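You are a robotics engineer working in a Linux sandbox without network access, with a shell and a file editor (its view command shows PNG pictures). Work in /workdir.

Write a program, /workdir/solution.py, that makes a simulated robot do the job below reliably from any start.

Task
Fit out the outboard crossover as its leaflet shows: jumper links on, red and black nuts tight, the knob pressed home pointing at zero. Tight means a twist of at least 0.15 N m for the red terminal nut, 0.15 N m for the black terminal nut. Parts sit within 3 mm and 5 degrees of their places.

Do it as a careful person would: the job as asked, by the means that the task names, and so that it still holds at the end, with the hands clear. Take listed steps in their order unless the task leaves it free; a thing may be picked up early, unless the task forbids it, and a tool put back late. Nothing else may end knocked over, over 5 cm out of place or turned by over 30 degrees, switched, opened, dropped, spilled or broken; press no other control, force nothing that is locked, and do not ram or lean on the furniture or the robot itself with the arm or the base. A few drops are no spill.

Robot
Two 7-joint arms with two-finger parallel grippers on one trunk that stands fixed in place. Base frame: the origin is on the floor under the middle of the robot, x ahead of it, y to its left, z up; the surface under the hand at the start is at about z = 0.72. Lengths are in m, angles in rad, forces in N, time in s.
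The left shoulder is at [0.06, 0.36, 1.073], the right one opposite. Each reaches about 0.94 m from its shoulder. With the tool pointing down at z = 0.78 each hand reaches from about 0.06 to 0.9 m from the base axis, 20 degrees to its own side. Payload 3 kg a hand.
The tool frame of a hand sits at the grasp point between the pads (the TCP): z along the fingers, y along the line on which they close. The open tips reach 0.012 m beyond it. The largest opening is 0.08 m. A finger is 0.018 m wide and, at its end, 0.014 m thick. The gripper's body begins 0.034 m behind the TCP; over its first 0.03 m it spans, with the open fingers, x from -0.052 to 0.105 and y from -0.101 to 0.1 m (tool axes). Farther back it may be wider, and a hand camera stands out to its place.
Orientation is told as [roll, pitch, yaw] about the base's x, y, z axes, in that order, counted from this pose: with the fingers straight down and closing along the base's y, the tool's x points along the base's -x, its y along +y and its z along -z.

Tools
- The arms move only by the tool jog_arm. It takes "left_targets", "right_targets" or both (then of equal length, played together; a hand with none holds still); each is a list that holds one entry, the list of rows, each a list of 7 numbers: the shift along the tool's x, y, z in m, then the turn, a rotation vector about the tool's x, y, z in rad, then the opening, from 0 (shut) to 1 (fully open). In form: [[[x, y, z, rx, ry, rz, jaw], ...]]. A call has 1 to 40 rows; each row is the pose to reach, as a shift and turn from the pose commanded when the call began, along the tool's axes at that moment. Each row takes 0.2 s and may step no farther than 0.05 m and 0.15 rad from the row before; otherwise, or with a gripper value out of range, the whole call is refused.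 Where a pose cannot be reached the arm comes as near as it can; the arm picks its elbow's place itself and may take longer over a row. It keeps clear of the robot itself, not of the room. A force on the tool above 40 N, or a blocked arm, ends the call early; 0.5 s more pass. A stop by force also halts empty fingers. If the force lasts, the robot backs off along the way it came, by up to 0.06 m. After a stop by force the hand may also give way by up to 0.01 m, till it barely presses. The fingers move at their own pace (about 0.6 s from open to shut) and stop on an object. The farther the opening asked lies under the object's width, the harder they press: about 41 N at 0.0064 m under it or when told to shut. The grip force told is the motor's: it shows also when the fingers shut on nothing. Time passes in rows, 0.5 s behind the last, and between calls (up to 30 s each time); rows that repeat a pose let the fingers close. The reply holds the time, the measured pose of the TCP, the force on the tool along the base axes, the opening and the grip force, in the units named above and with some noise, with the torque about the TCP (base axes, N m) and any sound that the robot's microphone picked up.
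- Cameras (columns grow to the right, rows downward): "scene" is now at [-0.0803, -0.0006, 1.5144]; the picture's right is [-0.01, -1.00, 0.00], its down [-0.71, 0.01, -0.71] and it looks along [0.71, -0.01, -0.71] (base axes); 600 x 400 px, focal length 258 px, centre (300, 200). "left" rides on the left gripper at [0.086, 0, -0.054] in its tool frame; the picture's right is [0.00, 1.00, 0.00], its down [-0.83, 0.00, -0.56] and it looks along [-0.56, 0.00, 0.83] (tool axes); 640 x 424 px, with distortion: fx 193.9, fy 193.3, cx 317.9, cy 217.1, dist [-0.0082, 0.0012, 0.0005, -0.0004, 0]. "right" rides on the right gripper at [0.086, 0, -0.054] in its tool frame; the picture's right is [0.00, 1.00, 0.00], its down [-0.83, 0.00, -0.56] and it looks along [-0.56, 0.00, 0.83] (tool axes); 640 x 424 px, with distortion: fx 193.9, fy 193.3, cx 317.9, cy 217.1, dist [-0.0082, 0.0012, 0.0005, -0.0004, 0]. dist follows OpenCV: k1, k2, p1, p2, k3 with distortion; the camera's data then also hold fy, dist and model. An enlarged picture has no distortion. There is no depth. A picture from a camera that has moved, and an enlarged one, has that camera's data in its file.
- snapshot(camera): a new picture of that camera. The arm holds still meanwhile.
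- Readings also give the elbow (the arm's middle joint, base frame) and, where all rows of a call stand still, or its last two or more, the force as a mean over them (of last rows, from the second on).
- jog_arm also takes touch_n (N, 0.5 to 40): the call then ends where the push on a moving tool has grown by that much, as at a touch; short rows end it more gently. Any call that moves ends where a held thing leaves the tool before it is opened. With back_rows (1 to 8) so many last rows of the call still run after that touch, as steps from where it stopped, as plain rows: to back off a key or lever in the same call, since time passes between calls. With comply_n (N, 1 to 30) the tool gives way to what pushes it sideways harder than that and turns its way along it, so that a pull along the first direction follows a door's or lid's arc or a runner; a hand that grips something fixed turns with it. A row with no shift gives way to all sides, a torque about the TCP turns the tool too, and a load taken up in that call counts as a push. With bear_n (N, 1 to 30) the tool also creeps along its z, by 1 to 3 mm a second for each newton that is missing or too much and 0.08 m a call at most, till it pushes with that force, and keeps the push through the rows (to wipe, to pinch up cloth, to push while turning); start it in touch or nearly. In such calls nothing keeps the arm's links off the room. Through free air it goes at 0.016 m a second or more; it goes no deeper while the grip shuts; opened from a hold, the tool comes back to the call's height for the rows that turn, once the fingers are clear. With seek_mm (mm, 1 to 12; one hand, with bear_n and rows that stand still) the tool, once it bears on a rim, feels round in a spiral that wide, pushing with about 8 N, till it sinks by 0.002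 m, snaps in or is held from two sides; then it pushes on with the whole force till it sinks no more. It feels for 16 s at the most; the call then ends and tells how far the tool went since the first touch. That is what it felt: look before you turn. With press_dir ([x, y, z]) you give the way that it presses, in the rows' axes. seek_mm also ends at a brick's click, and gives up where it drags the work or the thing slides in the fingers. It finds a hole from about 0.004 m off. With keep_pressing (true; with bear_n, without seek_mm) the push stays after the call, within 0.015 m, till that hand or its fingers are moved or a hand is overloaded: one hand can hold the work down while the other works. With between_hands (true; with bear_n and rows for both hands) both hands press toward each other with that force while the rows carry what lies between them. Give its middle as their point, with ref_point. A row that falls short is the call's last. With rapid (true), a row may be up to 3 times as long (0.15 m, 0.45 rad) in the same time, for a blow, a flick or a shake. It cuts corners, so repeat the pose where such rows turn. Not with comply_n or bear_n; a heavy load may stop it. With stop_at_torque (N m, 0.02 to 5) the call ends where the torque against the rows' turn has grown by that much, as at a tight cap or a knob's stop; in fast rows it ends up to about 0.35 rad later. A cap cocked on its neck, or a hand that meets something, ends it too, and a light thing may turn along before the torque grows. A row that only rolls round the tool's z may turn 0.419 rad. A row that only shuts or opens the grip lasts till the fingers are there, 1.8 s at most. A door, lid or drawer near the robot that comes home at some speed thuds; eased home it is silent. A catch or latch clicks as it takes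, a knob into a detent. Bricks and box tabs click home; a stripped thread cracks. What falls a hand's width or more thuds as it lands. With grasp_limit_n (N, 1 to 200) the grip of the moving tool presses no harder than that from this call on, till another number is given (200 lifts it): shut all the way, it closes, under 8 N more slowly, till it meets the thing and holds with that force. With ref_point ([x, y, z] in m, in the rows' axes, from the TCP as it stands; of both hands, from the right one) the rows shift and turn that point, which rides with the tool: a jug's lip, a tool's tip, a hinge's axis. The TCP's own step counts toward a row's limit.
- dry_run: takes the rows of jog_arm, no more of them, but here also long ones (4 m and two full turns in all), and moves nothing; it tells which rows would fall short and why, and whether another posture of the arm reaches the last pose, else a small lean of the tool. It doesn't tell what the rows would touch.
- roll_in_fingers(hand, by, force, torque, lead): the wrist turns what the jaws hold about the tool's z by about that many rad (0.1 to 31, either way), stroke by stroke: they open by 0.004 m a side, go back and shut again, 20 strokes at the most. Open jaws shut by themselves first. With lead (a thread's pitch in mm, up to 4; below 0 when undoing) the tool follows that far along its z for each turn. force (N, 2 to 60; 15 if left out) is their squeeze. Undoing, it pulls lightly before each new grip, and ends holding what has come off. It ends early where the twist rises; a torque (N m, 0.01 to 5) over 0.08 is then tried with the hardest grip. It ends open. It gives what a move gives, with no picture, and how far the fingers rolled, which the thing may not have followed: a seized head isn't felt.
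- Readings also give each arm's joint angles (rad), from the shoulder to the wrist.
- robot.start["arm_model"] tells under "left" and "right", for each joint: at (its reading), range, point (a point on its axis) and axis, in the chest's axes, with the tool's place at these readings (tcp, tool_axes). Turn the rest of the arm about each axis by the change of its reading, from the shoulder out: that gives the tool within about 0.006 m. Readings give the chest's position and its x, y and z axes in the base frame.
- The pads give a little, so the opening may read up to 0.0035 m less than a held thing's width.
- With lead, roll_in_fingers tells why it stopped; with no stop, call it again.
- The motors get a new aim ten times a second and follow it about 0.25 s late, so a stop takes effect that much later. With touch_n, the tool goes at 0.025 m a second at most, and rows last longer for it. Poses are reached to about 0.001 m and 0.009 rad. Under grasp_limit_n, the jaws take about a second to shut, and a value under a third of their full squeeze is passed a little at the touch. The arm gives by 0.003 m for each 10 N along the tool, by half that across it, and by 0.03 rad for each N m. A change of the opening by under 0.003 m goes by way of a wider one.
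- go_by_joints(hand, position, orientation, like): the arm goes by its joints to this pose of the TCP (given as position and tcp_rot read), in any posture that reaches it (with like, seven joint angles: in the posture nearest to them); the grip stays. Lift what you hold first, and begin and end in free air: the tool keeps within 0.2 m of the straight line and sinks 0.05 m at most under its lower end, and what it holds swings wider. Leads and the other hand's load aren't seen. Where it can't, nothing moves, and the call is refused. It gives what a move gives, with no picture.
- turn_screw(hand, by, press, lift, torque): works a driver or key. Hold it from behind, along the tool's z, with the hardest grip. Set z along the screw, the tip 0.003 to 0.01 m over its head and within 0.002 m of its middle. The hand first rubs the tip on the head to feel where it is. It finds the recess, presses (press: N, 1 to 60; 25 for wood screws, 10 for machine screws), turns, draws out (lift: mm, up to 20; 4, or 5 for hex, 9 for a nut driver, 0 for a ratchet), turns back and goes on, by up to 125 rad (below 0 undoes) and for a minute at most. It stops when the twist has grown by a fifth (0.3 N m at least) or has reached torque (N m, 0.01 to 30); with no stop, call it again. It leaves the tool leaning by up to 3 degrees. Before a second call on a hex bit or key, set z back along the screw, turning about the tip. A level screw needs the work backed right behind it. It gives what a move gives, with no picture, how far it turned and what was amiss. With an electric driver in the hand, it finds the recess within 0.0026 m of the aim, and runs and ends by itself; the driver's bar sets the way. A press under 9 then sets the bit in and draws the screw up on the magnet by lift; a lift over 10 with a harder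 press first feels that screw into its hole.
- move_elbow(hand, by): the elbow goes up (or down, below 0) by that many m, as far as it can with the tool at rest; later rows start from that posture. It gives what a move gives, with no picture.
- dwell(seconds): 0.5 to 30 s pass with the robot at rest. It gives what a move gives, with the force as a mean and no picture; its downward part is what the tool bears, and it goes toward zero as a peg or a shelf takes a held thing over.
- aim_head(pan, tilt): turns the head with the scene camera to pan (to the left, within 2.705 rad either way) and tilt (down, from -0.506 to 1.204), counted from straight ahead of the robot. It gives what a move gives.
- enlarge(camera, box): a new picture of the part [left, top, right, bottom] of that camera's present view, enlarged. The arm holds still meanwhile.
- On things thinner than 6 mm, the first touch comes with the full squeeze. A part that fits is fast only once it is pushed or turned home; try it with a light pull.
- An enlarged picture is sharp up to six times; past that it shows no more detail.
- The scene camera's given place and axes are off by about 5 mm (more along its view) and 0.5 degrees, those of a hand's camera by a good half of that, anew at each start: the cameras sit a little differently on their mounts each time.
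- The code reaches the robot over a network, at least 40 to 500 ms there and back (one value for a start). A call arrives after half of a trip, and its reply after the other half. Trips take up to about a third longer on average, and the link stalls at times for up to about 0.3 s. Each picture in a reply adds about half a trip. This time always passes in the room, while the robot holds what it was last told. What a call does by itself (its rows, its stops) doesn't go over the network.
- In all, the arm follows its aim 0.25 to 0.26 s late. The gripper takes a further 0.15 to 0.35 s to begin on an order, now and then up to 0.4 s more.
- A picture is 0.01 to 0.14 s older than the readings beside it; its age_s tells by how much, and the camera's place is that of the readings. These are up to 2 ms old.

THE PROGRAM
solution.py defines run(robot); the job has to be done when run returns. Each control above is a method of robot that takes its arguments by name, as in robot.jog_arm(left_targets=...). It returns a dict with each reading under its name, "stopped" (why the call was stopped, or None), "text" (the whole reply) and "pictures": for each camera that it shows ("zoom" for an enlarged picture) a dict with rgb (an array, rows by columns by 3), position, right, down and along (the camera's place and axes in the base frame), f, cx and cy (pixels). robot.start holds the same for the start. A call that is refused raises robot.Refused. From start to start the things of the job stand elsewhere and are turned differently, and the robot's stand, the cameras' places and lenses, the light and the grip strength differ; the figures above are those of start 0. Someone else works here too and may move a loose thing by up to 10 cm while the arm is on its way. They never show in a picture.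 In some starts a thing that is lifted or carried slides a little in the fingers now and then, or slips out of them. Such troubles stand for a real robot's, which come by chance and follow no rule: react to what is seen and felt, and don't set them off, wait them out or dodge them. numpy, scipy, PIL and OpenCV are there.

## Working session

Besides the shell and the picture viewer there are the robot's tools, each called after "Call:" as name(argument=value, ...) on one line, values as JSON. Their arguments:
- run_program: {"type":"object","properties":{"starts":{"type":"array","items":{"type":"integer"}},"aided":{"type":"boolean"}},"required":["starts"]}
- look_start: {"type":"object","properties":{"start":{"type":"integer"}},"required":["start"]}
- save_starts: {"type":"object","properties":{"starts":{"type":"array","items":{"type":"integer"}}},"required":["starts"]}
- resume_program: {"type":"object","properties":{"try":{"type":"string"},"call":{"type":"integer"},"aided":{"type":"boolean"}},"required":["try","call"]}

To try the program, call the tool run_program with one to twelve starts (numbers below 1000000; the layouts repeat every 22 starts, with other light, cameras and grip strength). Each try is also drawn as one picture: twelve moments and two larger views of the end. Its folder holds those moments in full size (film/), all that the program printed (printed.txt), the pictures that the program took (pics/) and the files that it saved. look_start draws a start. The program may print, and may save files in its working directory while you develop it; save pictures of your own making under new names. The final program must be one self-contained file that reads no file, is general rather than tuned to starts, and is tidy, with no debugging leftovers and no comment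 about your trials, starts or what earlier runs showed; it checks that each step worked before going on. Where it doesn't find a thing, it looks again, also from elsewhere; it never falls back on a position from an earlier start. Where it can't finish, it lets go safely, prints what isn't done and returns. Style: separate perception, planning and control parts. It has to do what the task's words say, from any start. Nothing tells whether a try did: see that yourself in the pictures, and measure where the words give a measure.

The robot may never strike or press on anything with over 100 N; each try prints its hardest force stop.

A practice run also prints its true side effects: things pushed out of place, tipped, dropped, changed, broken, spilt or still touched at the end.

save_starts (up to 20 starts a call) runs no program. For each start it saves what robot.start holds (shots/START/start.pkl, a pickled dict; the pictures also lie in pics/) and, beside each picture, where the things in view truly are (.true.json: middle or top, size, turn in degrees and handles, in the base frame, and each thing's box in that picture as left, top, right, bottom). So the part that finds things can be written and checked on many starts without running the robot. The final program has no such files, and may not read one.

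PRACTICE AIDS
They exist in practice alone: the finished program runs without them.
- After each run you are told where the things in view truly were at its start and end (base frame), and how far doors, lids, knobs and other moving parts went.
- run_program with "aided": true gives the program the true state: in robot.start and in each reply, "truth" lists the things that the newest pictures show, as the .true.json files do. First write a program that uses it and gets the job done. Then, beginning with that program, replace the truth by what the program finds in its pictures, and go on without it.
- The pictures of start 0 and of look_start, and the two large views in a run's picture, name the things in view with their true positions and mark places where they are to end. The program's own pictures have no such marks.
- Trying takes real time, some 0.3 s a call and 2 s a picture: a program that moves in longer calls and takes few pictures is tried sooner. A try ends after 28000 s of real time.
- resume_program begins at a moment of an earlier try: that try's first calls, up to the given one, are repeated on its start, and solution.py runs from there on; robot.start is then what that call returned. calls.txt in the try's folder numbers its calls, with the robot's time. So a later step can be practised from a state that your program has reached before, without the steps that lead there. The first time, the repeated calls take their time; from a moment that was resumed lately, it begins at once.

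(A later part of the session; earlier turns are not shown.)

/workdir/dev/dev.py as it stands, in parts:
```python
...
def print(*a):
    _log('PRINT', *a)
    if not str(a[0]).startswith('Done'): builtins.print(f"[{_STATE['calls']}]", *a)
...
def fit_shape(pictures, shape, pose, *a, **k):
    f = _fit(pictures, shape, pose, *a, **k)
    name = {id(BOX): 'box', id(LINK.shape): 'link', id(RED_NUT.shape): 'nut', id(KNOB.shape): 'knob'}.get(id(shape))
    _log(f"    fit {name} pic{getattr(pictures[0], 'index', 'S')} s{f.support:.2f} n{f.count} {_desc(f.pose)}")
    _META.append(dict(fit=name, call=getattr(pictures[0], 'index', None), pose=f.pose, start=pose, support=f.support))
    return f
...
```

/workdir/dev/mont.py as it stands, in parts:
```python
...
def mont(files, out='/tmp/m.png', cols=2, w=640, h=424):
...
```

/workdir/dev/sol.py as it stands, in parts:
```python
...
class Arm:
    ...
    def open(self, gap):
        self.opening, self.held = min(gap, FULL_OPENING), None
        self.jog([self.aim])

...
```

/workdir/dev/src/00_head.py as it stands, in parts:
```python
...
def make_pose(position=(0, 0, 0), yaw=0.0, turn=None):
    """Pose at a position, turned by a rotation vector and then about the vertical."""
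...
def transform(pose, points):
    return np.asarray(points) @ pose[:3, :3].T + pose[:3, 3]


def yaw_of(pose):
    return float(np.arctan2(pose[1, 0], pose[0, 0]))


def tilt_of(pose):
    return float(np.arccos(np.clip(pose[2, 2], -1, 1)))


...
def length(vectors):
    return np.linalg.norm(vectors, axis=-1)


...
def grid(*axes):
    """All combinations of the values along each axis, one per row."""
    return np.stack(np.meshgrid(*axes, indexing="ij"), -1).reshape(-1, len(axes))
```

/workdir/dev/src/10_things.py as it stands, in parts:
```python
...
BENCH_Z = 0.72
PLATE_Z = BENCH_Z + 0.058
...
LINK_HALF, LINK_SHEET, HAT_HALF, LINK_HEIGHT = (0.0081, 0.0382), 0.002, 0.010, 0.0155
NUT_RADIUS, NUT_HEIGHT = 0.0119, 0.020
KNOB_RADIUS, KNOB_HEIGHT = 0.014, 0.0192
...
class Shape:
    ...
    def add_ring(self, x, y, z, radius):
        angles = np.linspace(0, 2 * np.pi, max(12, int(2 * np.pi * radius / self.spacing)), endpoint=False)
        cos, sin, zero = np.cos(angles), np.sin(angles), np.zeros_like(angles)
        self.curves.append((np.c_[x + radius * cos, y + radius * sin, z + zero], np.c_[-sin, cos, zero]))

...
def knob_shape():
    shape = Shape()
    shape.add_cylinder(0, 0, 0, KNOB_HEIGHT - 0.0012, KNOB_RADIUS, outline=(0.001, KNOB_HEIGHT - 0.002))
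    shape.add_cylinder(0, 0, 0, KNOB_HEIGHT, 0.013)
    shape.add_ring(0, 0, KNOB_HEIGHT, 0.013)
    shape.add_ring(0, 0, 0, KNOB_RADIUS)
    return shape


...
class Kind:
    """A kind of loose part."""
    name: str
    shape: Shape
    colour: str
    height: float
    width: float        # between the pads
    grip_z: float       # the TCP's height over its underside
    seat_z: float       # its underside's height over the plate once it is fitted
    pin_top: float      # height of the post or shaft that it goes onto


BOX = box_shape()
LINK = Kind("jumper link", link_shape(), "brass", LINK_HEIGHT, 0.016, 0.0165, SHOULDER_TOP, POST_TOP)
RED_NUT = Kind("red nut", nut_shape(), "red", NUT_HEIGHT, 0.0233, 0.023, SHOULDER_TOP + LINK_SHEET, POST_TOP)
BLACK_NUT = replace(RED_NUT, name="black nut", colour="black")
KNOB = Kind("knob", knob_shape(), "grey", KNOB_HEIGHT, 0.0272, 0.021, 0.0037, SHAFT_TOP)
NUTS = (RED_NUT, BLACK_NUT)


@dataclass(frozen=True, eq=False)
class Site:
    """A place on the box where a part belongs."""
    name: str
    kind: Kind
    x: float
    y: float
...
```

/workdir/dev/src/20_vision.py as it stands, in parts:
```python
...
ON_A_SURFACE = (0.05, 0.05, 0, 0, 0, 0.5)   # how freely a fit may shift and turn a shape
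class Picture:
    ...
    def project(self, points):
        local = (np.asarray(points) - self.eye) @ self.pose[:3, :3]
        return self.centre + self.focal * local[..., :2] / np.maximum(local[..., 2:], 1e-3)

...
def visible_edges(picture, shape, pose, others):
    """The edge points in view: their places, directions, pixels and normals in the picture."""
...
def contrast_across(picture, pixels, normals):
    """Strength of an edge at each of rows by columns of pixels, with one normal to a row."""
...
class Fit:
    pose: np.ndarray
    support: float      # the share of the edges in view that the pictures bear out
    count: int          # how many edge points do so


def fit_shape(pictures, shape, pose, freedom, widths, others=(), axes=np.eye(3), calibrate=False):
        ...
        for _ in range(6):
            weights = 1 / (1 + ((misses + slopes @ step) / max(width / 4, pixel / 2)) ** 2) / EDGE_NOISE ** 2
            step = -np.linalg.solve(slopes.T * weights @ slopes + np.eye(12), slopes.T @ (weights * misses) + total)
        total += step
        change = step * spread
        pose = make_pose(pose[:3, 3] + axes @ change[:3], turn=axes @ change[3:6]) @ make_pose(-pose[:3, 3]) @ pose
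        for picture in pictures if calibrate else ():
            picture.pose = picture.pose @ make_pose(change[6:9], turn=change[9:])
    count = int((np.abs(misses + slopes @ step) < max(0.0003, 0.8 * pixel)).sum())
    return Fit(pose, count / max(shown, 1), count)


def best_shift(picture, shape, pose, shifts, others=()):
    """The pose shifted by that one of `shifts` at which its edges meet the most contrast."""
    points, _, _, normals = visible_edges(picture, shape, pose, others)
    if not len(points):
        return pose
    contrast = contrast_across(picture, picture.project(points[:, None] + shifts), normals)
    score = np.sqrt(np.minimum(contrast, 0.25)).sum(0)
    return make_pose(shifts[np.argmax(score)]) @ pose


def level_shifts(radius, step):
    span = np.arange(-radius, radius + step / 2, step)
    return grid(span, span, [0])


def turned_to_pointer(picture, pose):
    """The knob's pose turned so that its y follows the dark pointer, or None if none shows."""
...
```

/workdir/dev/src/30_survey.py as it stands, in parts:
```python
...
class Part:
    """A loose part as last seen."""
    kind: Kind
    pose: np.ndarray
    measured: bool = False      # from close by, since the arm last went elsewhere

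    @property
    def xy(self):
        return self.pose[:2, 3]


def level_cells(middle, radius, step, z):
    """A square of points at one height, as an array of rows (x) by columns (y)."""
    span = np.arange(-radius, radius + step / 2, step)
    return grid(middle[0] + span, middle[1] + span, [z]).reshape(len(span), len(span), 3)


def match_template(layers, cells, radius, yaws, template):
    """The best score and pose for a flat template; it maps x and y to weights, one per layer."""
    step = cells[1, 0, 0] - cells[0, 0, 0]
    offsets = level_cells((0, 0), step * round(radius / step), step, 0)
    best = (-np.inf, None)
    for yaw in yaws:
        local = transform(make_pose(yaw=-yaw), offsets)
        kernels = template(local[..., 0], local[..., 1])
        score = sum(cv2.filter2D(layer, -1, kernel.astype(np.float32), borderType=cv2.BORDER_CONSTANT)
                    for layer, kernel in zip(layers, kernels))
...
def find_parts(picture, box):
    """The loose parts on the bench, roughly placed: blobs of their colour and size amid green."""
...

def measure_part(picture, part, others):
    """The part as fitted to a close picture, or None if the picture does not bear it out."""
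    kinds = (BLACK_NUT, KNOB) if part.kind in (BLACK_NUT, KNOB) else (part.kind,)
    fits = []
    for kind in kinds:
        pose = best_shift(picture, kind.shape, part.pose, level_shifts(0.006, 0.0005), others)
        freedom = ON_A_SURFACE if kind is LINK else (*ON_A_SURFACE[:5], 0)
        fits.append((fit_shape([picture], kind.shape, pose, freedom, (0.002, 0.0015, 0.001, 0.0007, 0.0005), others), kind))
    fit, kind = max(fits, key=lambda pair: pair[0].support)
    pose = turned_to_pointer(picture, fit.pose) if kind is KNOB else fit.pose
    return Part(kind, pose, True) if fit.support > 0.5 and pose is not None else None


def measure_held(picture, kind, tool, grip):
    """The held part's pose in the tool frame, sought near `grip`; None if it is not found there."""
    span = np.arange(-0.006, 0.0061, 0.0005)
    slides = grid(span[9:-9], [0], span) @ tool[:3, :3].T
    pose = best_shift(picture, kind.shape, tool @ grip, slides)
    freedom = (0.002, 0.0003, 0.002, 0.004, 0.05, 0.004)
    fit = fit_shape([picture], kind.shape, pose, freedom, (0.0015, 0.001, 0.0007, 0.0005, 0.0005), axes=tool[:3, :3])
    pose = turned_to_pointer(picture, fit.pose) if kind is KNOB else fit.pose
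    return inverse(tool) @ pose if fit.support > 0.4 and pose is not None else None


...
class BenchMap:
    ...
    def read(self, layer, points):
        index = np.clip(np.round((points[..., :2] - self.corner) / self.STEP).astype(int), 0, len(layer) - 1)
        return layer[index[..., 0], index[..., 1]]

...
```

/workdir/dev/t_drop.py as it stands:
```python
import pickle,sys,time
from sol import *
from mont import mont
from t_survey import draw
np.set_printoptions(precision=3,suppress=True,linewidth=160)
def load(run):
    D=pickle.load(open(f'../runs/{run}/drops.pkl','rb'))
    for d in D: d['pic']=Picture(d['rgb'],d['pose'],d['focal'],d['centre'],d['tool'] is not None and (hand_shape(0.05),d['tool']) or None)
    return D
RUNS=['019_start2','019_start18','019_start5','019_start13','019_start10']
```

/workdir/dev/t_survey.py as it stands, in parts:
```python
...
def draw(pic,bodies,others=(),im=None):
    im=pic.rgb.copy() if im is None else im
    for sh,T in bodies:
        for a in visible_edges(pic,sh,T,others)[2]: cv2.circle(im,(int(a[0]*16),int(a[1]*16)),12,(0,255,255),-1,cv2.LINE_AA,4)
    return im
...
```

View /tmp/m.png

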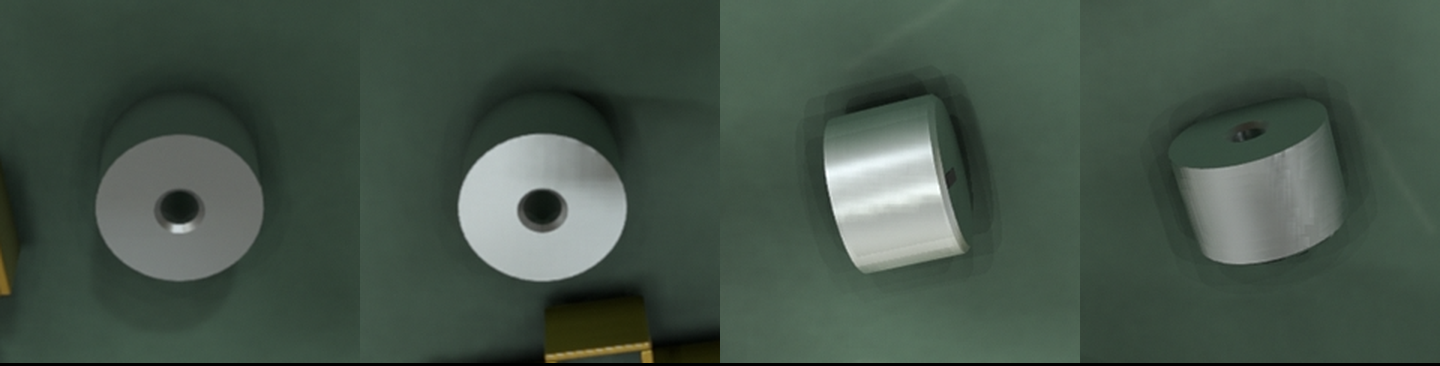

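```bash
cd /workdir/dev; python3 - <<'P'
import pickle,numpy as np
st=pickle.load(open('../shots/0/start.pkl','rb'))
print(st['arm_model']['left']['range'],st['arm_model']['right']['range'])
P
cat > ed.py <<'P'
class Ed:
    def __init__(s,p): s.p='src/'+p; s.t=open(s.p).read()
    def rep(s,a,b,n=1):
        assert s.t.count(a)==n,(a,s.t.count(a)); s.t=s.t.replace(a,b); return s
    def between(s,a,b,new):
        assert s.t.count(a)==1,(a,s.t.count(a))
        i=s.t.index(a); j=len(s.t) if b is None else s.t.index(b,i+1); s.t=s.t[:i]+new+s.t[j:]; return s
    def save(s): open(s.p,'w').write(s.t)
P
python3 - <<'P'
from ed import Ed
e=Ed('00_head.py')
e.rep('''def yaw_of(pose):
    return float(np.arctan2(pose[1, 0], pose[0, 0]))''','''def yaw_of(pose):
    """The turn about the vertical, told by the pose's y axis."""
    return float(np.arctan2(-pose[0, 1], pose[1, 1]))''').save()
e=Ed('10_things.py')
e.rep('''    shape.add_ring(0, 0, KNOB_HEIGHT, 0.013)
    shape.add_ring(0, 0, 0, KNOB_RADIUS)
''','''    for z, radius in ((KNOB_HEIGHT, 0.013), (0, KNOB_RADIUS), (0, 0.0042)):
        shape.add_ring(0, 0, z, radius)
''')
e.rep('''    height: float
    width: float ''','''    height: float
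    half: tuple         # of its footprint, along x and y
    width: float ''')
e.rep('LINK_HEIGHT, 0.016, 0.0165,','LINK_HEIGHT, LINK_HALF, 0.016, 0.0165,')
e.rep('NUT_HEIGHT, 0.0233,','NUT_HEIGHT, (NUT_RADIUS,) * 2, 0.0233,')
e.rep('KNOB_HEIGHT, 0.0272,','KNOB_HEIGHT, (KNOB_RADIUS,) * 2, 0.0272,')
e.rep('''NUTS = (RED_NUT, BLACK_NUT)
''','''NUTS = (RED_NUT, BLACK_NUT)
UPRIGHT, ON_SIDE, UPSIDE_DOWN = 0.0, np.pi / 2, np.pi


def resting_pose(kind, place, yaw, tilt=UPRIGHT):
    """The pose of a part that rests with its middle over a place, tipped about its y axis."""
    rise = kind.half[0] if tilt == ON_SIDE else kind.height / 2
    return make_pose(np.add(place, (0, 0, rise)), yaw, (0, tilt, 0)) @ make_pose((0, 0, -kind.height / 2))
''').save()
e=Ed('20_vision.py')
e.rep('''    support: float      # the share of the edges in view that the pictures bear out
    count: int          # how many edge points do so
''','''    shown: int          # how many of the shape's edge points are in view
    found: int          # how many of those the pictures bear out

    @property
    def support(self):
        return self.found / max(self.shown, 1)

    @property
    def evidence(self):
        return self.found - 0.6 * self.shown
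''')
e.rep('''    count = int((np.abs(misses + slopes @ step) < max(0.0003, 0.8 * pixel)).sum())
    return Fit(pose, count / max(shown, 1), count)''','''    return Fit(pose, shown, int((np.abs(misses + slopes @ step) < max(0.0003, 0.8 * pixel)).sum()))''')
e.between('def best_shift','def level_shifts','''def shift_scores(picture, shape, pose, shifts, others=()):
    """For each shift of the pose: how much contrast the shape's edges meet."""
    points, _, _, normals = visible_edges(picture, shape, pose, others)
    if not len(points):
        return np.zeros(len(shifts))
    contrast = contrast_across(picture, picture.project(points[:, None] + shifts), normals)
    return (np.sqrt(np.minimum(contrast, 0.25)) - 0.2).sum(0)


def best_shift(picture, shape, pose, shifts, others=()):
    """The pose shifted by that one of `shifts` at which its edges meet the most contrast."""
    return make_pose(shifts[np.argmax(shift_scores(picture, shape, pose, shifts, others))]) @ pose


''').save()
e=Ed('30_survey.py')
e.rep('''    @property
    def xy(self):
        return self.pose[:2, 3]
''','''    @property
    def middle(self):
        return transform(self.pose, (0, 0, self.kind.height / 2))

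    @property
    def xy(self):
        return self.middle[:2]

    @property
    def corners(self):
        return transform(self.pose, np.vstack(self.kind.shape.hulls))

    @property
    def upright(self):
        return tilt_of(self.pose) < 0.03

    @property
    def surface_z(self):
        return PLATE_Z if self.middle[2] > PLATE_Z else BENCH_Z
''')
e.between('def measure_part','def measure_held','''def fit_resting(pictures, kind, guess, tilt, others, radius):
    """The best fit of a part that rests in one way, within a radius of a guess."""
    if kind is LINK:
        yaws = yaw_of(guess.pose) + grid([0, np.pi][:1 + (tilt == ON_SIDE)], np.linspace(-0.3, 0.3, 7)).sum(1)
    else:
        yaws = np.arange(24 if tilt == ON_SIDE else 1) * np.pi / 12
    poses = [resting_pose(kind, (*guess.xy, guess.surface_z), yaw, tilt) for yaw in yaws]
    shifts = level_shifts(radius, 0.001)
    scores = np.array([sum(shift_scores(picture, kind.shape, pose, shifts, others) for picture in pictures) for pose in poses])
    freedom = ON_A_SURFACE if len(poses) > 1 else (*ON_A_SURFACE[:5], 0)
    starts = [make_pose(shifts[np.argmax(scores[k])]) @ poses[k] for k in np.argsort(-scores.max(1))[:4]]
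    return max((fit_shape(pictures, kind.shape, pose, freedom, (0.002, 0.0015, 0.001, 0.0007, 0.0005), others)
                for pose in starts), key=lambda fit: fit.evidence)


def measure_part(pictures, guess, others, radius=0.008):
    """The part near a guess as close pictures show it best, and the share of its edges that they bear out."""
    kinds = (BLACK_NUT, KNOB) if guess.kind in (BLACK_NUT, KNOB) else (guess.kind,)
    options = []
    for kind, tilt in product(kinds, (UPRIGHT, ON_SIDE, UPSIDE_DOWN)):
        fit = fit_resting(pictures, kind, guess, tilt, others, radius)
        if kind is KNOB and tilt == UPRIGHT:
            fit.pose = turned_to_pointer(pictures[-1], fit.pose)
        if fit.pose is not None:
            options.append((fit, kind))
    fit, kind = max(options, key=lambda option: option[0].evidence)
    return Part(kind, fit.pose, True), fit.support


''').save()
P
sed -i 's/n{f.count}/n{f.found}/' dev.py
./build.sh lib; cat > t_rest.py <<'P'
from t_drop import *
rng=np.random.default_rng(0)
K={'jumper link':LINK,'red terminal nut':RED_NUT,'black terminal nut':BLACK_NUT,'treble knob':KNOB}
n=0; ims=[]
for r in RUNS:
    c=[d for d in load(r) if d['tag']=='close']
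    for a,b in zip(c[::2],c[1::2]):
        t=a['truth']; kind=K[t['name']]; z=PLATE_Z if t['centre'][2]>PLATE_Z else BENCH_Z
        g=Part(kind,make_pose((*(t['centre'][:2]+rng.uniform(-.004,.004,2)),z),np.radians(t['yaw'])+np.pi/2+rng.uniform(-.2,.2)))
        if kind is LINK:
            f=[p for p in find_parts(a['pic'],a['box']) if length(p.xy-t['centre'][:2])<0.02]; 
            if f: g=f[0]
            else: print('no blob')
        o=f"{n} {kind.colour} t{t.get('tilt',0)} "
        for pics in ([a['pic']],[b['pic']],[a['pic'],b['pic']]):
            t0=time.time()
            fs=[fit_resting(pics,kind,g,tilt,[(BOX,a['box'])],0.008) for tilt in (0,ON_SIDE,np.pi)]
            k=int(np.argmax([f.evidence for f in fs])); p=Part(kind,fs[k].pose)
            o+='| '+' '.join(f"{f.support:.2f}/{f.evidence:.0f}"+'*'*(f is fs[k]) for f in fs)+f" e{length(p.xy-t['centre'][:2])*1000:.1f} "+('BAD ' if abs(k*90-t.get('tilt',0))>20 else '')+(f"y{np.degrees(yaw_of(p.pose)):.0f} " if k==1 else '')
        print(o,f"{time.time()-t0:.1f}s"); n+=1
        if t.get('tilt',0)>20: ims.append(draw(a['pic'],[(kind.shape,p.pose)])[60:-60,150:-150])
mont(ims,cols=5,w=300,h=270)
P
python3 t_rest.py
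```

```text
[[-2.86234, 2.86234], [-1.72788, 1.72788], [-2.86234, 2.86234], [0.10472, 3.03687], [-2.86234, 2.86234], [-0.57596, 3.12414], [-3.64774, 2.07694]] [[-2.86234, 2.86234], [-1.72788, 1.72788], [-2.86234, 2.86234], [0.10472, 3.03687], [-2.86234, 2.86234], [-0.57596, 3.12414], [-3.64774, 2.07694]]
0 black t0 | 0.86/31* 0.50/-14 0.62/3 e0.5 | 0.93/40* 0.55/-6 0.45/-19 e0.7 | 0.89/70* 0.43/-41 0.45/-40 e0.6  0.7s
1 black t0 | 0.92/38* 0.60/0 0.61/2 e0.4 | 0.93/39* 0.62/3 0.55/-6 e0.6 | 0.87/65* 0.50/-23 0.45/-38 e0.4  0.6s
2 red t0 | 0.91/37* 0.70/13 0.61/1 e0.5 | 0.87/32* 0.64/6 0.55/-7 e0.4 | 0.88/68* 0.55/-13 0.47/-35 e0.4  0.6s
3 grey t0 | 0.82/27* 0.49/-15 0.71/14 e0.3 | 0.69/12* 0.44/-20 0.57/-3 e0.1 | 0.77/42* 0.34/-58 0.40/-47 e0.3  0.6s
4 red t90 | 0.61/1 0.74/20* 0.53/-9 e0.4 y-38 | 0.50/-12 0.81/30* 0.38/-28 e0.8 y-35 | 0.38/-53 0.75/41* 0.47/-34 e0.6 y-37  0.6s
5 brass t90 | 0.52/-24 0.80/58* 0.37/-61 e0.5 y63 | 0.34/-79 0.71/35* 0.46/-37 e0.7 y63 | 0.40/-119 0.78/104* 0.33/-141 e0.5 y62  2.0s
6 brass t0 | 0.98/106* 0.41/-52 0.29/-86 e0.2 | 0.90/92* 0.43/-52 0.50/-23 e0.2 | 0.93/195* 0.37/-137 0.33/-138 e0.2  2.2s
7 black t0 | 0.71/13* 0.48/-13 0.42/-23 e0.7 | 0.71/13* 0.49/-15 0.48/-15 e0.2 | 0.59/-2* 0.42/-50 0.27/-83 e0.3  0.7s
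8 grey t0 | 0.71/14 0.54/-7 0.81/25* e1.1 BAD | 0.83/29 0.52/-10 0.87/32* e0.8 BAD | 0.78/46* 0.41/-43 0.54/-15 e0.1  0.7s
9 red t90 | 0.44/-20 0.79/26* 0.47/-17 e0.2 y58 | 0.42/-22 0.83/32* 0.42/-23 e0.8 y58 | 0.38/-54 0.71/29* 0.43/-43 e0.5 y58  0.6s
10 black t90 | 0.49/-14 0.77/25* 0.36/-29 e1.0 y55 | 0.52/-9 0.87/35* 0.45/-20 e0.3 y53 | 0.40/-47 0.70/28* 0.34/-64 e0.4 y54  0.6s
11 brass t0 | 0.90/90* 0.47/-35 0.33/-72 e0.4 | 0.87/79* 0.36/-68 0.35/-66 e0.1 | 0.85/153* 0.37/-136 0.33/-146 e0.2  1.8s
12 brass t90 | 0.32/-83 0.64/14* 0.43/-45 e0.4 y153 | 0.41/-57 0.72/40* 0.57/-7 e0.1 y153 | 0.33/-161 0.71/70* 0.51/-50 e0.2 y153  1.6s
13 red t90 | 0.47/-16 0.87/38* 0.43/-22 e0.4 y-175 | 0.41/-23 0.77/25* 0.42/-24 e0.1 y-174 | 0.42/-43 0.81/59* 0.38/-59 e0.3 y-175  0.6s
14 red t0 | 0.93/40* 0.66/8 0.55/-6 e0.5 | 0.90/36* 0.59/-1 0.55/-6 e0.3 | 0.89/71* 0.53/-19 0.48/-32 e0.4  0.7s
15 black t0 | 0.84/29* 0.59/-2 0.55/-6 e0.6 | 0.95/42* 0.59/-1 0.62/3 e0.6 | 0.86/62* 0.48/-33 0.45/-38 e0.6  0.7s
16 red t90 | 0.61/1 0.73/18* 0.60/-0 e0.3 y-4 | 0.55/-7 0.75/21* 0.47/-17 e0.4 y-4 | 0.47/-31 0.72/32* 0.43/-44 e0.4 y-4  0.7s
17 black t0 | 0.93/40* 0.60/0 0.62/3 e0.2 | 0.87/32* 0.56/-6 0.53/-9 e0.4 | 0.86/63* 0.51/-24 0.44/-42 e0.3  0.8s
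18 brass t90 | 0.34/-77 0.76/50* 0.54/-15 e0.7 y87 | 0.39/-61 0.68/25* 0.41/-50 e0.8 y87 | 0.34/-155 0.73/81* 0.45/-81 e0.7 y87  1.8s
19 brass t0 | 0.77/50* 0.46/-38 0.26/-89 e0.2 | 0.92/95* 0.43/-47 0.45/-40 e0.6 | 0.82/132* 0.37/-138 0.32/-150 e0.5  1.8s
20 grey t180 | 0.65/6 0.30/-38 0.91/37* e0.2 | 0.46/-18 0.33/-35 0.84/29* e0.6 | 0.33/-67 0.26/-78 0.85/60* e0.4  0.8s
21 brass t0 | 0.82/65* 0.43/-47 0.43/-46 e0.4 | 0.85/75* 0.46/-39 0.36/-63 e0.7 | 0.80/123* 0.45/-82 0.30/-157 e0.5  2.0s
22 black t0 | 0.82/26* 0.56/-5 0.58/-2 e1.0 | 0.66/7* 0.49/-16 0.59/-1 e0.5 | 0.72/28* 0.46/-38 0.43/-44 e0.7  0.7s
23 grey t0 | 0.69/11* 0.47/-20 0.38/-26 e0.2 | 0.82/27* 0.50/-10 0.52/-9 e0.4 | 0.70/24* 0.38/-62 0.42/-42 e0.2  0.6s
24 red t0 | 0.94/42* 0.65/7 0.56/-5 e0.1 | 0.93/39* 0.59/-1 0.55/-7 e0.4 | 0.89/71* 0.51/-25 0.36/-63 e0.2  0.6s
25 black t90 | 0.46/-17 0.83/33* 0.38/-29 e0.6 y90 | 0.45/-18 0.94/48* 0.42/-24 e0.5 y89 | 0.32/-69 0.91/86* 0.37/-61 e0.5 y90  0.7s
26 brass t0 | 0.89/87* 0.44/-43 0.43/-46 e0.6 | 0.92/96* 0.46/-40 0.45/-40 e0.1 | 0.88/169* 0.36/-141 0.35/-133 e0.3  1.5s
27 black t180 | 0.67/9 0.58/-2 0.73/18* e0.4 | 0.55/-7 0.55/-6 0.80/26* e0.4 | 0.47/-32 0.42/-48 0.73/36* e0.3  0.7s
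28 red t47 | 0.38/-26 0.60/0* 0.46/-18 e1.4 BAD y-7 | 0.43/-21 0.61/1* 0.40/-25 e0.8 BAD y16 | 0.39/-52 0.49/-32* 0.33/-67 e0.4 BAD y28  0.6s
29 black t0 | 0.79/23* 0.48/-16 0.46/-17 e0.4 | 0.69/11* 0.46/-20 0.44/-20 e0.7 | 0.72/29* 0.38/-62 0.37/-57 e0.5  0.7s
30 red t180 | 0.61/1 0.56/-6 0.73/17* e0.1 | 0.75/18 0.60/1 0.82/29* e0.5 | 0.59/-3 0.48/-32 0.74/38* e0.1  0.7s
31 grey t86 | 0.44/-20 0.66/8* 0.45/-17 e0.7 y135 | 0.55/-6 0.62/3* 0.46/-16 e1.2 y-42 | 0.42/-47 0.61/3* 0.34/-61 e0.7 y136  0.6s
32 brass t0 | 0.95/105* 0.46/-39 0.38/-58 e0.1 | 0.94/101* 0.45/-42 0.38/-59 e0.5 | 0.83/139* 0.34/-151 0.24/-190 e0.2  1.5s
33 brass t0 | 0.80/60* 0.40/-55 0.38/-60 e0.4 | 0.85/74* 0.44/-45 0.39/-56 e0.6 | 0.82/135* 0.38/-130 0.28/-169 e0.5  1.8s
```

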